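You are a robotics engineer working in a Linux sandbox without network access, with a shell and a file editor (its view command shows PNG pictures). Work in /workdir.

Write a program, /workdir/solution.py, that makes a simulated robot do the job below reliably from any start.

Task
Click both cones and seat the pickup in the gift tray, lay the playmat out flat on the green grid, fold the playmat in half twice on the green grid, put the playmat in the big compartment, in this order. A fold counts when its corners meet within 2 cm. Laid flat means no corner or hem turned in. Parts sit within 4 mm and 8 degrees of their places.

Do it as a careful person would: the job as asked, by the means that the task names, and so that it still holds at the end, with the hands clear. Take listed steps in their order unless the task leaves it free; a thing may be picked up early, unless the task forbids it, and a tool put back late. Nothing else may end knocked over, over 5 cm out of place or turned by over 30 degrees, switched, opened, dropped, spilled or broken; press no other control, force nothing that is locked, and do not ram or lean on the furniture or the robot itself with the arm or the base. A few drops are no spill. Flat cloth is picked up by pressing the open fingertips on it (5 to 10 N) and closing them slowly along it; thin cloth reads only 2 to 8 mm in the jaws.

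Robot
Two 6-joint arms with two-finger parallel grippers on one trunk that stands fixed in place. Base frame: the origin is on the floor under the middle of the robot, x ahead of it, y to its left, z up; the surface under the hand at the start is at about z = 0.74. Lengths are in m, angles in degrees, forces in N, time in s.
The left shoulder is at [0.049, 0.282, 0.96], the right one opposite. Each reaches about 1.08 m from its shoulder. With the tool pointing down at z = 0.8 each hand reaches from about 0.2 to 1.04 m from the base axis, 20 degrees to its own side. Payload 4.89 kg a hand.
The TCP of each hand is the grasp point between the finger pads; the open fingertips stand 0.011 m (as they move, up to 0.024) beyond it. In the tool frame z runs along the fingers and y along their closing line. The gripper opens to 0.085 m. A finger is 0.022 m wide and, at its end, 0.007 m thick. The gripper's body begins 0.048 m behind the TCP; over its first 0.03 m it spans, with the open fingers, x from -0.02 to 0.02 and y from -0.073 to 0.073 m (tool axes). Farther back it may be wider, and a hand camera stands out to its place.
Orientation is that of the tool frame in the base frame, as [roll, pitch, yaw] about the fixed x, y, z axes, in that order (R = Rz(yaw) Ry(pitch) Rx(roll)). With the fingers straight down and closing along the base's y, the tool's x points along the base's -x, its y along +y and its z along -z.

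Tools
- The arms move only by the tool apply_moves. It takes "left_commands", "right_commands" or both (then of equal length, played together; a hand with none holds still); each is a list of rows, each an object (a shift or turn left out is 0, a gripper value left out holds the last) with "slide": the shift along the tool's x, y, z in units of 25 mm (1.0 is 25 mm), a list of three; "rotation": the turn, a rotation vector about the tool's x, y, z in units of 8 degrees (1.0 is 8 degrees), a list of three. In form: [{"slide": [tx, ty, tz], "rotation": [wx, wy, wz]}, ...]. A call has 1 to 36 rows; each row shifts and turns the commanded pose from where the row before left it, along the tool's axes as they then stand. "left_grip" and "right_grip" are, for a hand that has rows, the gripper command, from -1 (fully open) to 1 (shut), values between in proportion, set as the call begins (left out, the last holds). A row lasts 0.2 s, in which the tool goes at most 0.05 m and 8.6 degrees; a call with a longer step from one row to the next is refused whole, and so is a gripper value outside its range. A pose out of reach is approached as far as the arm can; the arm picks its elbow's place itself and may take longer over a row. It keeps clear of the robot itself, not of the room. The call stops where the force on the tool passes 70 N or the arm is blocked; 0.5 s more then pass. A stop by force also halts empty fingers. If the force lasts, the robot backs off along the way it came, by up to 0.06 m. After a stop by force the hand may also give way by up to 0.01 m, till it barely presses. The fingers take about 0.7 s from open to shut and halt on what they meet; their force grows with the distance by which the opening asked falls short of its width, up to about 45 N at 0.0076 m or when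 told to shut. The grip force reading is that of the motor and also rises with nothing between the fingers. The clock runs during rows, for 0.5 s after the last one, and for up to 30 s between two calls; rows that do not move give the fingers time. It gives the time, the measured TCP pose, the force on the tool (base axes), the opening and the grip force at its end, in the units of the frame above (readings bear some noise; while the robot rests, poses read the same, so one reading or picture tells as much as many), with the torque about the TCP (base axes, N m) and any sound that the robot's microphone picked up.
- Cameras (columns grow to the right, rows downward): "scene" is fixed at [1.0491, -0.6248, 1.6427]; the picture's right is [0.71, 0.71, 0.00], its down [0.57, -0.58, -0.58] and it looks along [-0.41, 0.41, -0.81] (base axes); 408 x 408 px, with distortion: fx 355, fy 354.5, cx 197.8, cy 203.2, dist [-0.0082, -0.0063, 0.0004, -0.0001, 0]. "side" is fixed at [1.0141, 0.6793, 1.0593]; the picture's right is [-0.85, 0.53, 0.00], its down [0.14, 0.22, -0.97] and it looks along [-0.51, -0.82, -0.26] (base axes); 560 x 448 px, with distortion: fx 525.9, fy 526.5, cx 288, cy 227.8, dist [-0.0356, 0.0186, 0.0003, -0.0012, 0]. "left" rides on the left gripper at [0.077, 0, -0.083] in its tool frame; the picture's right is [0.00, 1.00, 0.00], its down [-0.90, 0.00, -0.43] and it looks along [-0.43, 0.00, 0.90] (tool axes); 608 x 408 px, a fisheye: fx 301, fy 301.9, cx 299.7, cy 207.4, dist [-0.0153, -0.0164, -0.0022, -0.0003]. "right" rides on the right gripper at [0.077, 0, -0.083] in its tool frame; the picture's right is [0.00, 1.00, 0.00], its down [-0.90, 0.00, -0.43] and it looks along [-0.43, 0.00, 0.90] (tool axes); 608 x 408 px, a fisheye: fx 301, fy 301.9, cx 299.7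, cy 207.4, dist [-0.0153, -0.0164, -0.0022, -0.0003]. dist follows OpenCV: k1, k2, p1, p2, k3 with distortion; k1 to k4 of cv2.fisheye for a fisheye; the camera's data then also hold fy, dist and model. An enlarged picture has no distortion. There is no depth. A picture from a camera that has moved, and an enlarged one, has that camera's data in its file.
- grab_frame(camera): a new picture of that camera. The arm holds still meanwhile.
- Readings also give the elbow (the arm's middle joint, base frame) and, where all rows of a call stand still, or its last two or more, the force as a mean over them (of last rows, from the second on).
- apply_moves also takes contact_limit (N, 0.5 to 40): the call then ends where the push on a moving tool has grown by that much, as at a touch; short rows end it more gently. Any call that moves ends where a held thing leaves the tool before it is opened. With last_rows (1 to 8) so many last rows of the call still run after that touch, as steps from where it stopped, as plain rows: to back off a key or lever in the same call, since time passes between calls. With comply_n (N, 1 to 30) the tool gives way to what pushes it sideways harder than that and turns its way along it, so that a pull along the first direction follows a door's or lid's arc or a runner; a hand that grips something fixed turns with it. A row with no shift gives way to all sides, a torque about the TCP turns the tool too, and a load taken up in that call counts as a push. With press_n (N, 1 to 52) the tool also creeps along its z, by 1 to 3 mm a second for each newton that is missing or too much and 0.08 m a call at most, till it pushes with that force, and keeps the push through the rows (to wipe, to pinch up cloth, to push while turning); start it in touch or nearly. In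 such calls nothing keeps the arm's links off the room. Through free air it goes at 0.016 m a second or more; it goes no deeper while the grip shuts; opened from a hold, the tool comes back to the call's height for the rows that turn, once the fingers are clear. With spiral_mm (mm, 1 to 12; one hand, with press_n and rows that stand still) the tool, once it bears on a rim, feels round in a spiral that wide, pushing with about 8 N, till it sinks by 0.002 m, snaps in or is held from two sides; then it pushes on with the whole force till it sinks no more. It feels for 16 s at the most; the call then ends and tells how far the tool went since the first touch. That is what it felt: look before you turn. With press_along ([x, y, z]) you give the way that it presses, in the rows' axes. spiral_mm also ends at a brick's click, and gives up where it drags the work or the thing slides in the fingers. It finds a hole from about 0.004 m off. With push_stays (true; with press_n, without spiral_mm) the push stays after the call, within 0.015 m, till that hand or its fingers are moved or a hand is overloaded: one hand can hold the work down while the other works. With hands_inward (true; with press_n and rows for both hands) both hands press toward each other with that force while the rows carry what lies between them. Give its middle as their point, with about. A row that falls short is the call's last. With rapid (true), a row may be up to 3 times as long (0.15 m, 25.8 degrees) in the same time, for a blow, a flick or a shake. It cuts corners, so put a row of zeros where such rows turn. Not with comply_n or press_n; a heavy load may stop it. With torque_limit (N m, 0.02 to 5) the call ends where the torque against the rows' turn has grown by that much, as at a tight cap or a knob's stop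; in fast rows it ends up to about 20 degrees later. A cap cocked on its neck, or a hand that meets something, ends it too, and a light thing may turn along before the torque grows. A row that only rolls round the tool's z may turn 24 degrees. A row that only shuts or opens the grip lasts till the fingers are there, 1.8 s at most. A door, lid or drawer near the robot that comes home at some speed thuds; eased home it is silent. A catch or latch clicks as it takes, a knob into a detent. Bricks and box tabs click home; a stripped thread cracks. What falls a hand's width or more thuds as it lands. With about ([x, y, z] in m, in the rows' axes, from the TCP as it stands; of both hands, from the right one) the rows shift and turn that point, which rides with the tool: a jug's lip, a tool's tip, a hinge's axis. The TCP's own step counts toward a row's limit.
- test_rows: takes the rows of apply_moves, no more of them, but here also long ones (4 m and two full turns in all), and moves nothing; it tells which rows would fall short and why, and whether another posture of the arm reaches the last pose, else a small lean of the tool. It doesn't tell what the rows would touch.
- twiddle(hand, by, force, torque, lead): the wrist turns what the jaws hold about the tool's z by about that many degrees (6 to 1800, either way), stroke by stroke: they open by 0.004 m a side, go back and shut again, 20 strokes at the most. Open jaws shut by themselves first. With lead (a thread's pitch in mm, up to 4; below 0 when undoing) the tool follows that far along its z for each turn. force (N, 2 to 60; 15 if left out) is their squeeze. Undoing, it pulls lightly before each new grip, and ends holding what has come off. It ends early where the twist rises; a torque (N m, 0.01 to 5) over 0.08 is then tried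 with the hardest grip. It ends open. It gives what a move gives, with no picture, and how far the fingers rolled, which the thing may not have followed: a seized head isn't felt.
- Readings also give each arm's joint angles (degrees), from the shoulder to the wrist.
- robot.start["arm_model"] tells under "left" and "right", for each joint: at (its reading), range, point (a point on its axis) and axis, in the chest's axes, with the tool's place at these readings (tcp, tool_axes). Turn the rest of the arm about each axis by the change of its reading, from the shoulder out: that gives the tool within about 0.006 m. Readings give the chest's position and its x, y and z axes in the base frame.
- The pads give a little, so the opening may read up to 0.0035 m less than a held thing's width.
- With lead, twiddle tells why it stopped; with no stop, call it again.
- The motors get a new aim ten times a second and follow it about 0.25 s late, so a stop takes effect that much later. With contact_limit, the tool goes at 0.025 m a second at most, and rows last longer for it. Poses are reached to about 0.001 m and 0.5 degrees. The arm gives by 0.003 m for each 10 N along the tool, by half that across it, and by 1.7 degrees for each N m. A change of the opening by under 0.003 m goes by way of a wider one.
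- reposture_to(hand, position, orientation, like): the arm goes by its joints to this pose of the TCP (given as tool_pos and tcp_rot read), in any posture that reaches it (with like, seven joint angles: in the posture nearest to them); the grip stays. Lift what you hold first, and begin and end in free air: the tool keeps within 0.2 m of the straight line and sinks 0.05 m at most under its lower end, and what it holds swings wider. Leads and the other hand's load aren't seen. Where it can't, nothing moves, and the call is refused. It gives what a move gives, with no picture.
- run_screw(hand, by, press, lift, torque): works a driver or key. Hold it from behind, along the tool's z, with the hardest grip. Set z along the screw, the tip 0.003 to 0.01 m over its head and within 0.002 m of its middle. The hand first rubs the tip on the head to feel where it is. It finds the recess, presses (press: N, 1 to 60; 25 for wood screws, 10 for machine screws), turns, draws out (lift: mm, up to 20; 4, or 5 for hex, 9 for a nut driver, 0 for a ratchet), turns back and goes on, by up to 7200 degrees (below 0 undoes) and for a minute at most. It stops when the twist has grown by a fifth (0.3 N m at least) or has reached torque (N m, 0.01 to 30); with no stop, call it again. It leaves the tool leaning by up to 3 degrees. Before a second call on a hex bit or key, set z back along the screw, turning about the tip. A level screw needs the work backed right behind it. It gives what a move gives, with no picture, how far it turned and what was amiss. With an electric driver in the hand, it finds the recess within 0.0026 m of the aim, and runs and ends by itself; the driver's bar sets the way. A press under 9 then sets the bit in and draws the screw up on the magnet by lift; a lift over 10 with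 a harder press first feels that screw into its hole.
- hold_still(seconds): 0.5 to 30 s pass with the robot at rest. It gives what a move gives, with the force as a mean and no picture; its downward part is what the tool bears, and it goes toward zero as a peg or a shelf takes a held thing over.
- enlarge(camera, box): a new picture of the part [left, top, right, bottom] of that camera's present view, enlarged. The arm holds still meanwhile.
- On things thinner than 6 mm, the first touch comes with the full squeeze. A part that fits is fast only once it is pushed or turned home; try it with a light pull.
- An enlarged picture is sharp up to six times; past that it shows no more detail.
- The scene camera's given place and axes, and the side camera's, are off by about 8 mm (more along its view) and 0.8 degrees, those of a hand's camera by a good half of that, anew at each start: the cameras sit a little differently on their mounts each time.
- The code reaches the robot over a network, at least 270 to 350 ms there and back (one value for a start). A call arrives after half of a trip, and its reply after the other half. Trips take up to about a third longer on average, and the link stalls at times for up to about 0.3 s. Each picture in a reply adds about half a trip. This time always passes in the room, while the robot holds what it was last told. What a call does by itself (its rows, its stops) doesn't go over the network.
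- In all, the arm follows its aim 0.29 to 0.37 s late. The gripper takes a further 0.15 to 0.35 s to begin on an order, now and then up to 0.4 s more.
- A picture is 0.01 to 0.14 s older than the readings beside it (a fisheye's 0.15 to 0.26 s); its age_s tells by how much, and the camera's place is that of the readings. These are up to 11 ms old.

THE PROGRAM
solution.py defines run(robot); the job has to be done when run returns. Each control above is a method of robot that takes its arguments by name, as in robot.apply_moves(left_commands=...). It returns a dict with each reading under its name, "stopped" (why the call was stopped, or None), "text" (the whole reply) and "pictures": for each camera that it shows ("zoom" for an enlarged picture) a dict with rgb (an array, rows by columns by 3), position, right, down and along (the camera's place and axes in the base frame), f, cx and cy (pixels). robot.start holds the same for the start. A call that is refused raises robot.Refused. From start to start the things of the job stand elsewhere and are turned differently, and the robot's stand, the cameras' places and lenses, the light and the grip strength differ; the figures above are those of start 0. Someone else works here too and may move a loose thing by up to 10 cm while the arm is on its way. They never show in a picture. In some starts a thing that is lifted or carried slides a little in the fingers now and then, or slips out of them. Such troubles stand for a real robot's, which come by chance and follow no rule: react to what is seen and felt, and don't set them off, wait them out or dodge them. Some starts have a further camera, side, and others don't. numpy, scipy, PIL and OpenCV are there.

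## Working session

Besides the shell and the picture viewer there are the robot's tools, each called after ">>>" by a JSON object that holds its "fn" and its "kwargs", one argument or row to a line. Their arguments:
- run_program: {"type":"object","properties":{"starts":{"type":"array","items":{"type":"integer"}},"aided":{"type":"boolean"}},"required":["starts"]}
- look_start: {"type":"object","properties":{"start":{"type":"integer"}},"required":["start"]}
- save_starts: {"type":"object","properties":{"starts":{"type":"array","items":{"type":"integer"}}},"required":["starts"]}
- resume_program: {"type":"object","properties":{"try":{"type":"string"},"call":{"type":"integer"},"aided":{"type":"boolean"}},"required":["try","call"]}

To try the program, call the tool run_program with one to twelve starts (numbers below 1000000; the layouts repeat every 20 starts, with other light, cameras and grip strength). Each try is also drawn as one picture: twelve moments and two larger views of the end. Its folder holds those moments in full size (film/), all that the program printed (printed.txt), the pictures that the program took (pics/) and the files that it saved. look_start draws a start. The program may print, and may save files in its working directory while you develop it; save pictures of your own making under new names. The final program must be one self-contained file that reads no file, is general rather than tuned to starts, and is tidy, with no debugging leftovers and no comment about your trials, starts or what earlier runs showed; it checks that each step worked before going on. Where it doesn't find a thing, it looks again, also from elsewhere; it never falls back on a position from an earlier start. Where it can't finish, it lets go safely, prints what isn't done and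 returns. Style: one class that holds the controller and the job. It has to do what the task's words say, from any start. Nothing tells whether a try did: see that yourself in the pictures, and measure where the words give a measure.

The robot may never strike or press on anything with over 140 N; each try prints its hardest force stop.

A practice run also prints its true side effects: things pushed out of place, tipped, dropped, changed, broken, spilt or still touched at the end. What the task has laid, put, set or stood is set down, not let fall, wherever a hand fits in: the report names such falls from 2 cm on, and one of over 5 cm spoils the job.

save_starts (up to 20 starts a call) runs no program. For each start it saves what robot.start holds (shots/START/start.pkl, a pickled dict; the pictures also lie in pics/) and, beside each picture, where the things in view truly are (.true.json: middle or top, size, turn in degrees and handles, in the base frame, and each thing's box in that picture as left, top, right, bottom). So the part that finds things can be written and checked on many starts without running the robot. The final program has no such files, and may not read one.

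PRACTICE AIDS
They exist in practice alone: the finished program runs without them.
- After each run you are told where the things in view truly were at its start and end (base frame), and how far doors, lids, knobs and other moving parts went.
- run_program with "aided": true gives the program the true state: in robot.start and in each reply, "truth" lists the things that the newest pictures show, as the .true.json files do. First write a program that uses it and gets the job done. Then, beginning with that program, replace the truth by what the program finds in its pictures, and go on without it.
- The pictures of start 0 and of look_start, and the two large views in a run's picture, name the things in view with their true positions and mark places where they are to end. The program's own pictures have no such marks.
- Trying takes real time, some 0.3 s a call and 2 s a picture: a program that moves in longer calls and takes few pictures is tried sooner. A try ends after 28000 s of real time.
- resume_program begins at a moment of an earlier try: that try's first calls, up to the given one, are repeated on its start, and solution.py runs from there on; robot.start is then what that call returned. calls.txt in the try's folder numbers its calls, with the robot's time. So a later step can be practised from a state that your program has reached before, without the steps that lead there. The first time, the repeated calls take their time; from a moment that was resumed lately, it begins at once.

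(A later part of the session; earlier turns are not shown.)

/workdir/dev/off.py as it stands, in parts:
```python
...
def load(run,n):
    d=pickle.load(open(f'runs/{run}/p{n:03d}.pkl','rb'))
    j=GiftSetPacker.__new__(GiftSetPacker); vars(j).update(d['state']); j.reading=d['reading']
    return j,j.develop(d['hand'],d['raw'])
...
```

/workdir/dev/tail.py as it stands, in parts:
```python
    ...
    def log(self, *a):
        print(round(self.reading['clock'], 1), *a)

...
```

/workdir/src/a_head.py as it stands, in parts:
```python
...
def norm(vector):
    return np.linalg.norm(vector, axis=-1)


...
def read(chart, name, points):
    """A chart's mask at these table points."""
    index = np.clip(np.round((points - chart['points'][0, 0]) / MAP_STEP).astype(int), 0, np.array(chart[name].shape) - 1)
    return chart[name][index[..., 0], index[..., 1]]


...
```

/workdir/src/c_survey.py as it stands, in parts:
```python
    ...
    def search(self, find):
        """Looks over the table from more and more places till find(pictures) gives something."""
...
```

View /workdir/view/a.png

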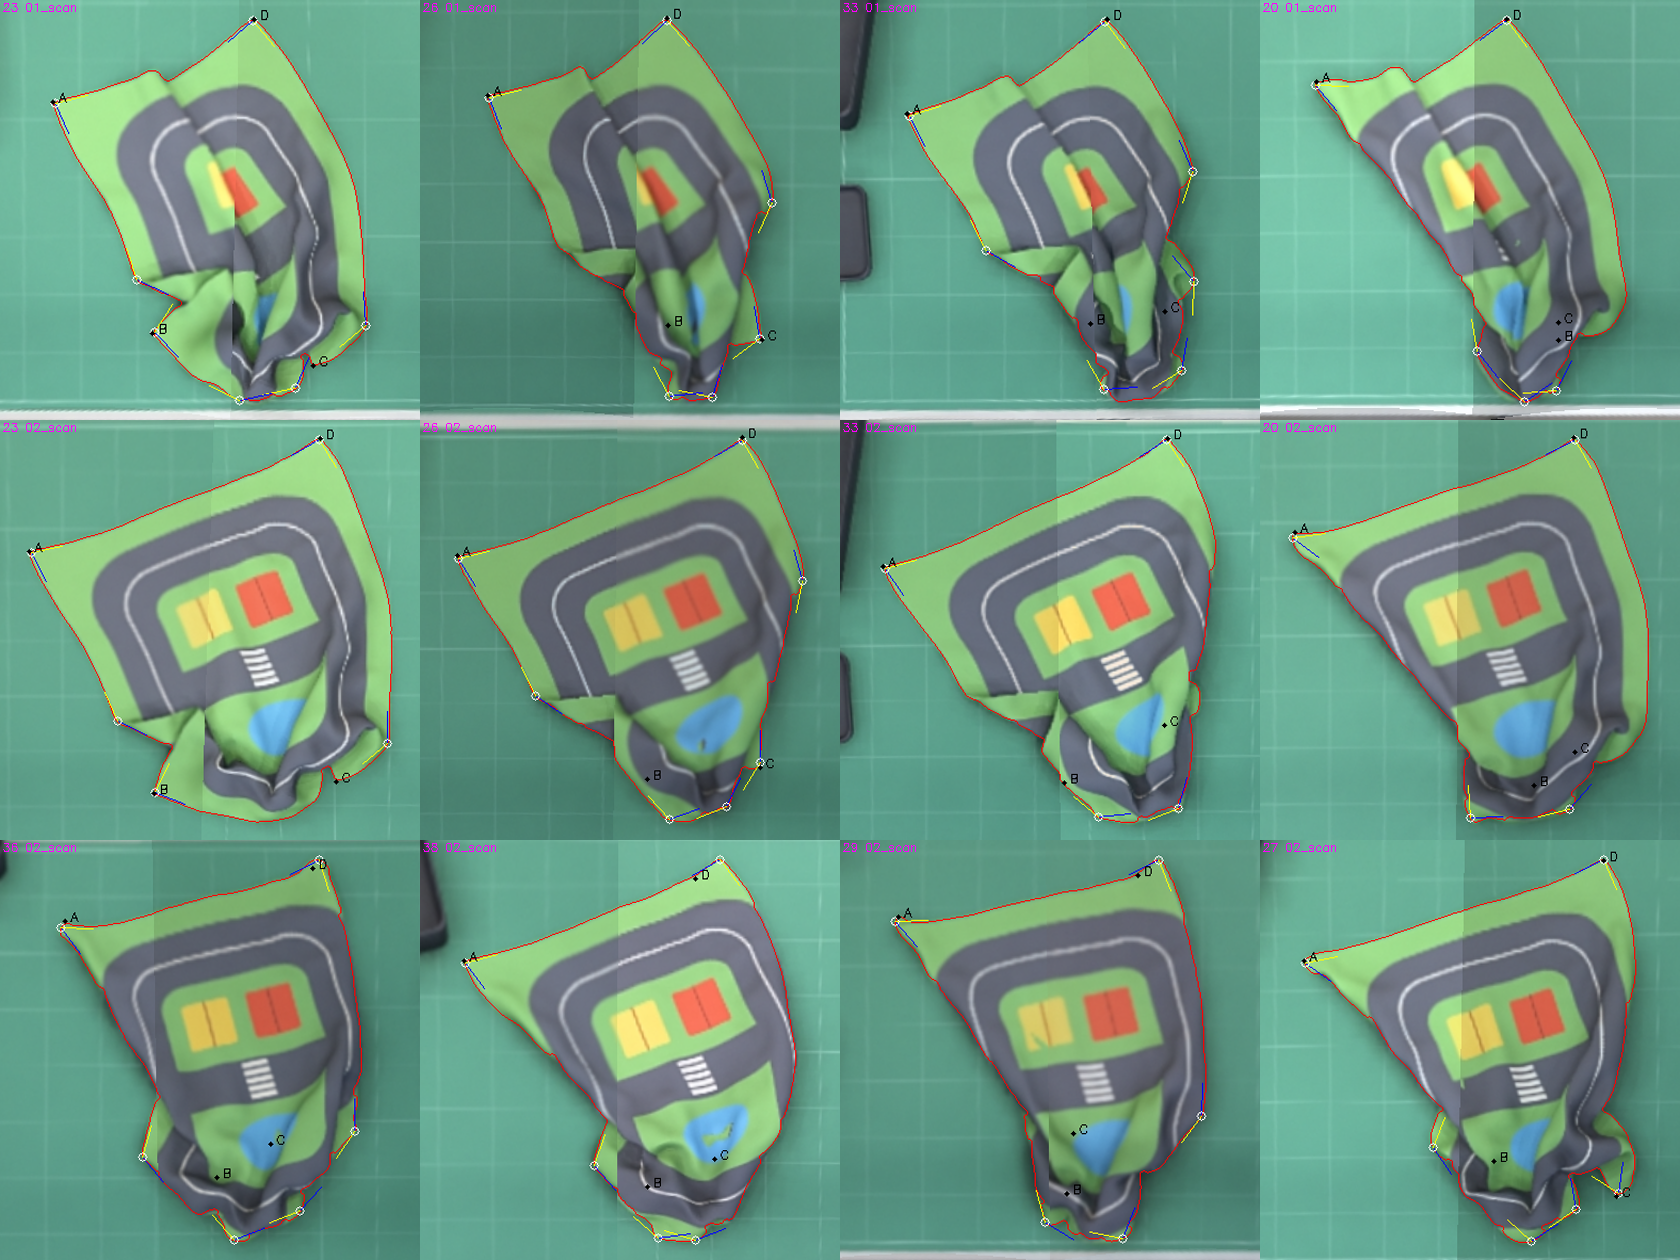

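```bash
cd /workdir; cat dev/off.py; grep -n "heap" runs/040_start23/log.txt | cut -c1-200; cat > dev/a42.py <<'EOF'
exec(open('/workdir/dev/mock.py').read())
import glob,json
tiles=[]
for s in (23,26,36):
    run=f'040_start{s}'
    n=int(re.search(r'pic (\d+) scan',open(f'/workdir/runs/{run}/log.txt').read()).group(1))-2
    d=pickle.load(open(f'/workdir/runs/{run}/p{n:03d}.pkl','rb'))
    im=d['raw']['rgb'][...,::-1]
    tiles.append(cv2.resize(im[40:340,154:454],(600,600),interpolation=cv2.INTER_CUBIC))
cv2.imwrite('/workdir/view/a.png',np.hstack(tiles))
EOF
python3 dev/a42.py; ls runs/0{0,1}*/x_*heap* 2>/dev/null | head
```

```text
import sys,json,pickle,time,glob
sys.path.insert(0,'dev'); from mont import mont
exec(''.join(open(f).read() for f in sorted(glob.glob('src/[a-y]_*.py'))))
np.set_printoptions(suppress=True, linewidth=200)
GiftSetPacker.log=lambda s,*a: print(*a)
GiftSetPacker.say=lambda s,*a: None
def load(run,n):
    d=pickle.load(open(f'runs/{run}/p{n:03d}.pkl','rb'))
    j=GiftSetPacker.__new__(GiftSetPacker); vars(j).update(d['state']); j.reading=d['reading']
    return j,j.develop(d['hand'],d['raw'])
def bgr(p): return (p['rgb'][...,::-1]*255).astype(np.uint8).copy()
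def edge(im,m,c): im[m&~shrunk(m,1)]=c
38:140.5 heap (array([0.83944619, 0.33738345, 4.28914738]), False)
39:140.5 heap (array([0.83464855, 0.33338648, 7.59462404]), True)
40:153.3 heap left [0.8401, 0.2671, 0.7839, 94.3993, 0.2301, -0.3835] F [-1.3, 0.1, 0.3] w 0.0036 gf 8.4 []
```

View /workdir/view/a.png

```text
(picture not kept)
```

```bash
cd /workdir
cat > dev/a43.py <<'EOF'
import re,sys,ast,glob,json,numpy as np
np.set_printoptions(suppress=True,linewidth=200)
def turned(p,d):
    c,s=np.cos(np.radians(d)),np.sin(np.radians(d)); return np.asarray(p)@np.array([[c,s],[-s,c]])
rows=[]
for run in ('036','037','038','039','040'):
  for s in (20,22,23,24,26,27,28,29,33,36,38,39):
    try: L=open(f'runs/{run}_start{s}/log.txt').read()
    except: continue
    T={t['name']:t for t in (lambda d: d if isinstance(d,list) else d.get('things',d))(json.load(open(glob.glob(f'shots/{s%20}/pics/*scene.true.json')[0])))}
    c=np.array(T['playmat']['own_corners'])[:,:2]
    mid=c.mean(0); yaw=np.degrees(np.arctan2(*((c[0]+c[3]-c[1]-c[2])[::-1])))-90
    m=re.search(r'heap left (\[.*?\]) F .* w (\S+) gf (\S+)',L); t=re.search(r'scan TRUE (\[\[.*\]\]) (\S+)',L)
    if not(m and t): continue
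    p=np.array(ast.literal_eval(m.group(1))); q=np.array(ast.literal_eval(t.group(1)),float)
    rows.append((s,run,f"{s} {run} yaw {yaw:.0f} grip {(turned(p[:2]-mid,-yaw)*1000).round()} z {p[2]*1000-740:.0f} turn {p[3]-90-yaw:.0f} w {float(m.group(2))*1000:.1f} | AD {np.linalg.norm(q[0]-q[3]):.0f} BC {np.linalg.norm(q[1]-q[2]):.0f} AB {np.linalg.norm(q[0]-q[1]):.0f} CD {np.linalg.norm(q[3]-q[2]):.0f} open {t.group(2)}"))
for r in sorted(rows): print(r[2])
print((turned(c-mid,-yaw)*1000).round())
EOF
python3 dev/a43.py
```

```text
20 039 yaw -6 grip [ -7. -73.] z 50 turn -5 w 3.5 | AD 177 BC 74 AB 274 CD 315 open 0.49
20 040 yaw -6 grip [ -7. -71.] z 49 turn -4 w 3.1 | AD 182 BC 16 AB 322 CD 280 open 0.49
22 039 yaw 3 grip [ -8. -71.] z 46 turn -6 w 3.3 | AD 152 BC 26 AB 263 CD 239 open 0.43
22 040 yaw 3 grip [-10. -71.] z 43 turn -6 w 3.6 | AD 145 BC 34 AB 247 CD 264 open 0.43
23 039 yaw 10 grip [ -7. -72.] z 45 turn -4 w 3.6 | AD 171 BC 100 AB 256 CD 315 open 0.51
23 040 yaw 10 grip [ -8. -72.] z 44 turn -5 w 3.6 | AD 195 BC 147 AB 225 CD 314 open 0.58
24 039 yaw 5 grip [-10. -72.] z 44 turn -4 w 4.1 | AD 172 BC 37 AB 282 CD 268 open 0.54
24 040 yaw 5 grip [-10. -69.] z 43 turn -4 w 3.1 | AD 185 BC 69 AB 250 CD 299 open 0.46
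26 039 yaw -1 grip [ -9. -76.] z 44 turn -5 w 3.6 | AD 202 BC 68 AB 269 CD 291 open 0.51
26 040 yaw -1 grip [ -5. -74.] z 46 turn -4 w 9.7 | AD 176 BC 86 AB 264 CD 303 open 0.48
27 039 yaw -16 grip [ -7. -72.] z 44 turn -5 w 3.4 | AD 192 BC 77 AB 247 CD 305 open 0.48
27 040 yaw -16 grip [ -6. -71.] z 44 turn -4 w 3.7 | AD 198 BC 88 AB 255 CD 300 open 0.44
28 039 yaw 12 grip [-12. -70.] z 44 turn -5 w 3.4 | AD 198 BC 43 AB 295 CD 257 open 0.41
28 040 yaw 12 grip [ -8. -71.] z 43 turn -5 w 4.3 | AD 189 BC 33 AB 281 CD 302 open 0.45
29 039 yaw 33 grip [ -9. -70.] z 46 turn -5 w 4.0 | AD 122 BC 15 AB 268 CD 256 open 0.39
29 040 yaw 33 grip [ -6. -73.] z 44 turn -4 w 10.9 | AD 170 BC 54 AB 285 CD 228 open 0.47
33 039 yaw -4 grip [-11. -74.] z 44 turn -4 w 3.6 | AD 143 BC 91 AB 288 CD 288 open 0.42
33 040 yaw -4 grip [-10. -74.] z 44 turn -4 w 3.6 | AD 199 BC 68 AB 251 CD 268 open 0.49
36 039 yaw 22 grip [ -7. -74.] z 46 turn -4 w 9.1 | AD 199 BC 23 AB 259 CD 273 open 0.54
36 040 yaw 22 grip [ -8. -73.] z 48 turn -5 w 4.1 | AD 138 BC 7 AB 263 CD 247 open 0.43
38 039 yaw 18 grip [-10. -74.] z 46 turn -4 w 3.8 | AD 170 BC 102 AB 265 CD 267 open 0.45
38 040 yaw 18 grip [-10. -72.] z 46 turn -5 w 3.6 | AD 122 BC 25 AB 255 CD 251 open 0.41
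39 039 yaw -21 grip [ -8. -72.] z 44 turn -5 w 3.6 | AD 114 BC 44 AB 266 CD 283 open 0.4
39 040 yaw -21 grip [ -8. -70.] z 45 turn -5 w 3.6 | AD 190 BC 35 AB 252 CD 276 open 0.47
[[ -65.   97.]
 [ -62.  -82.]
 [  62. -102.]
 [  65.   87.]]
```

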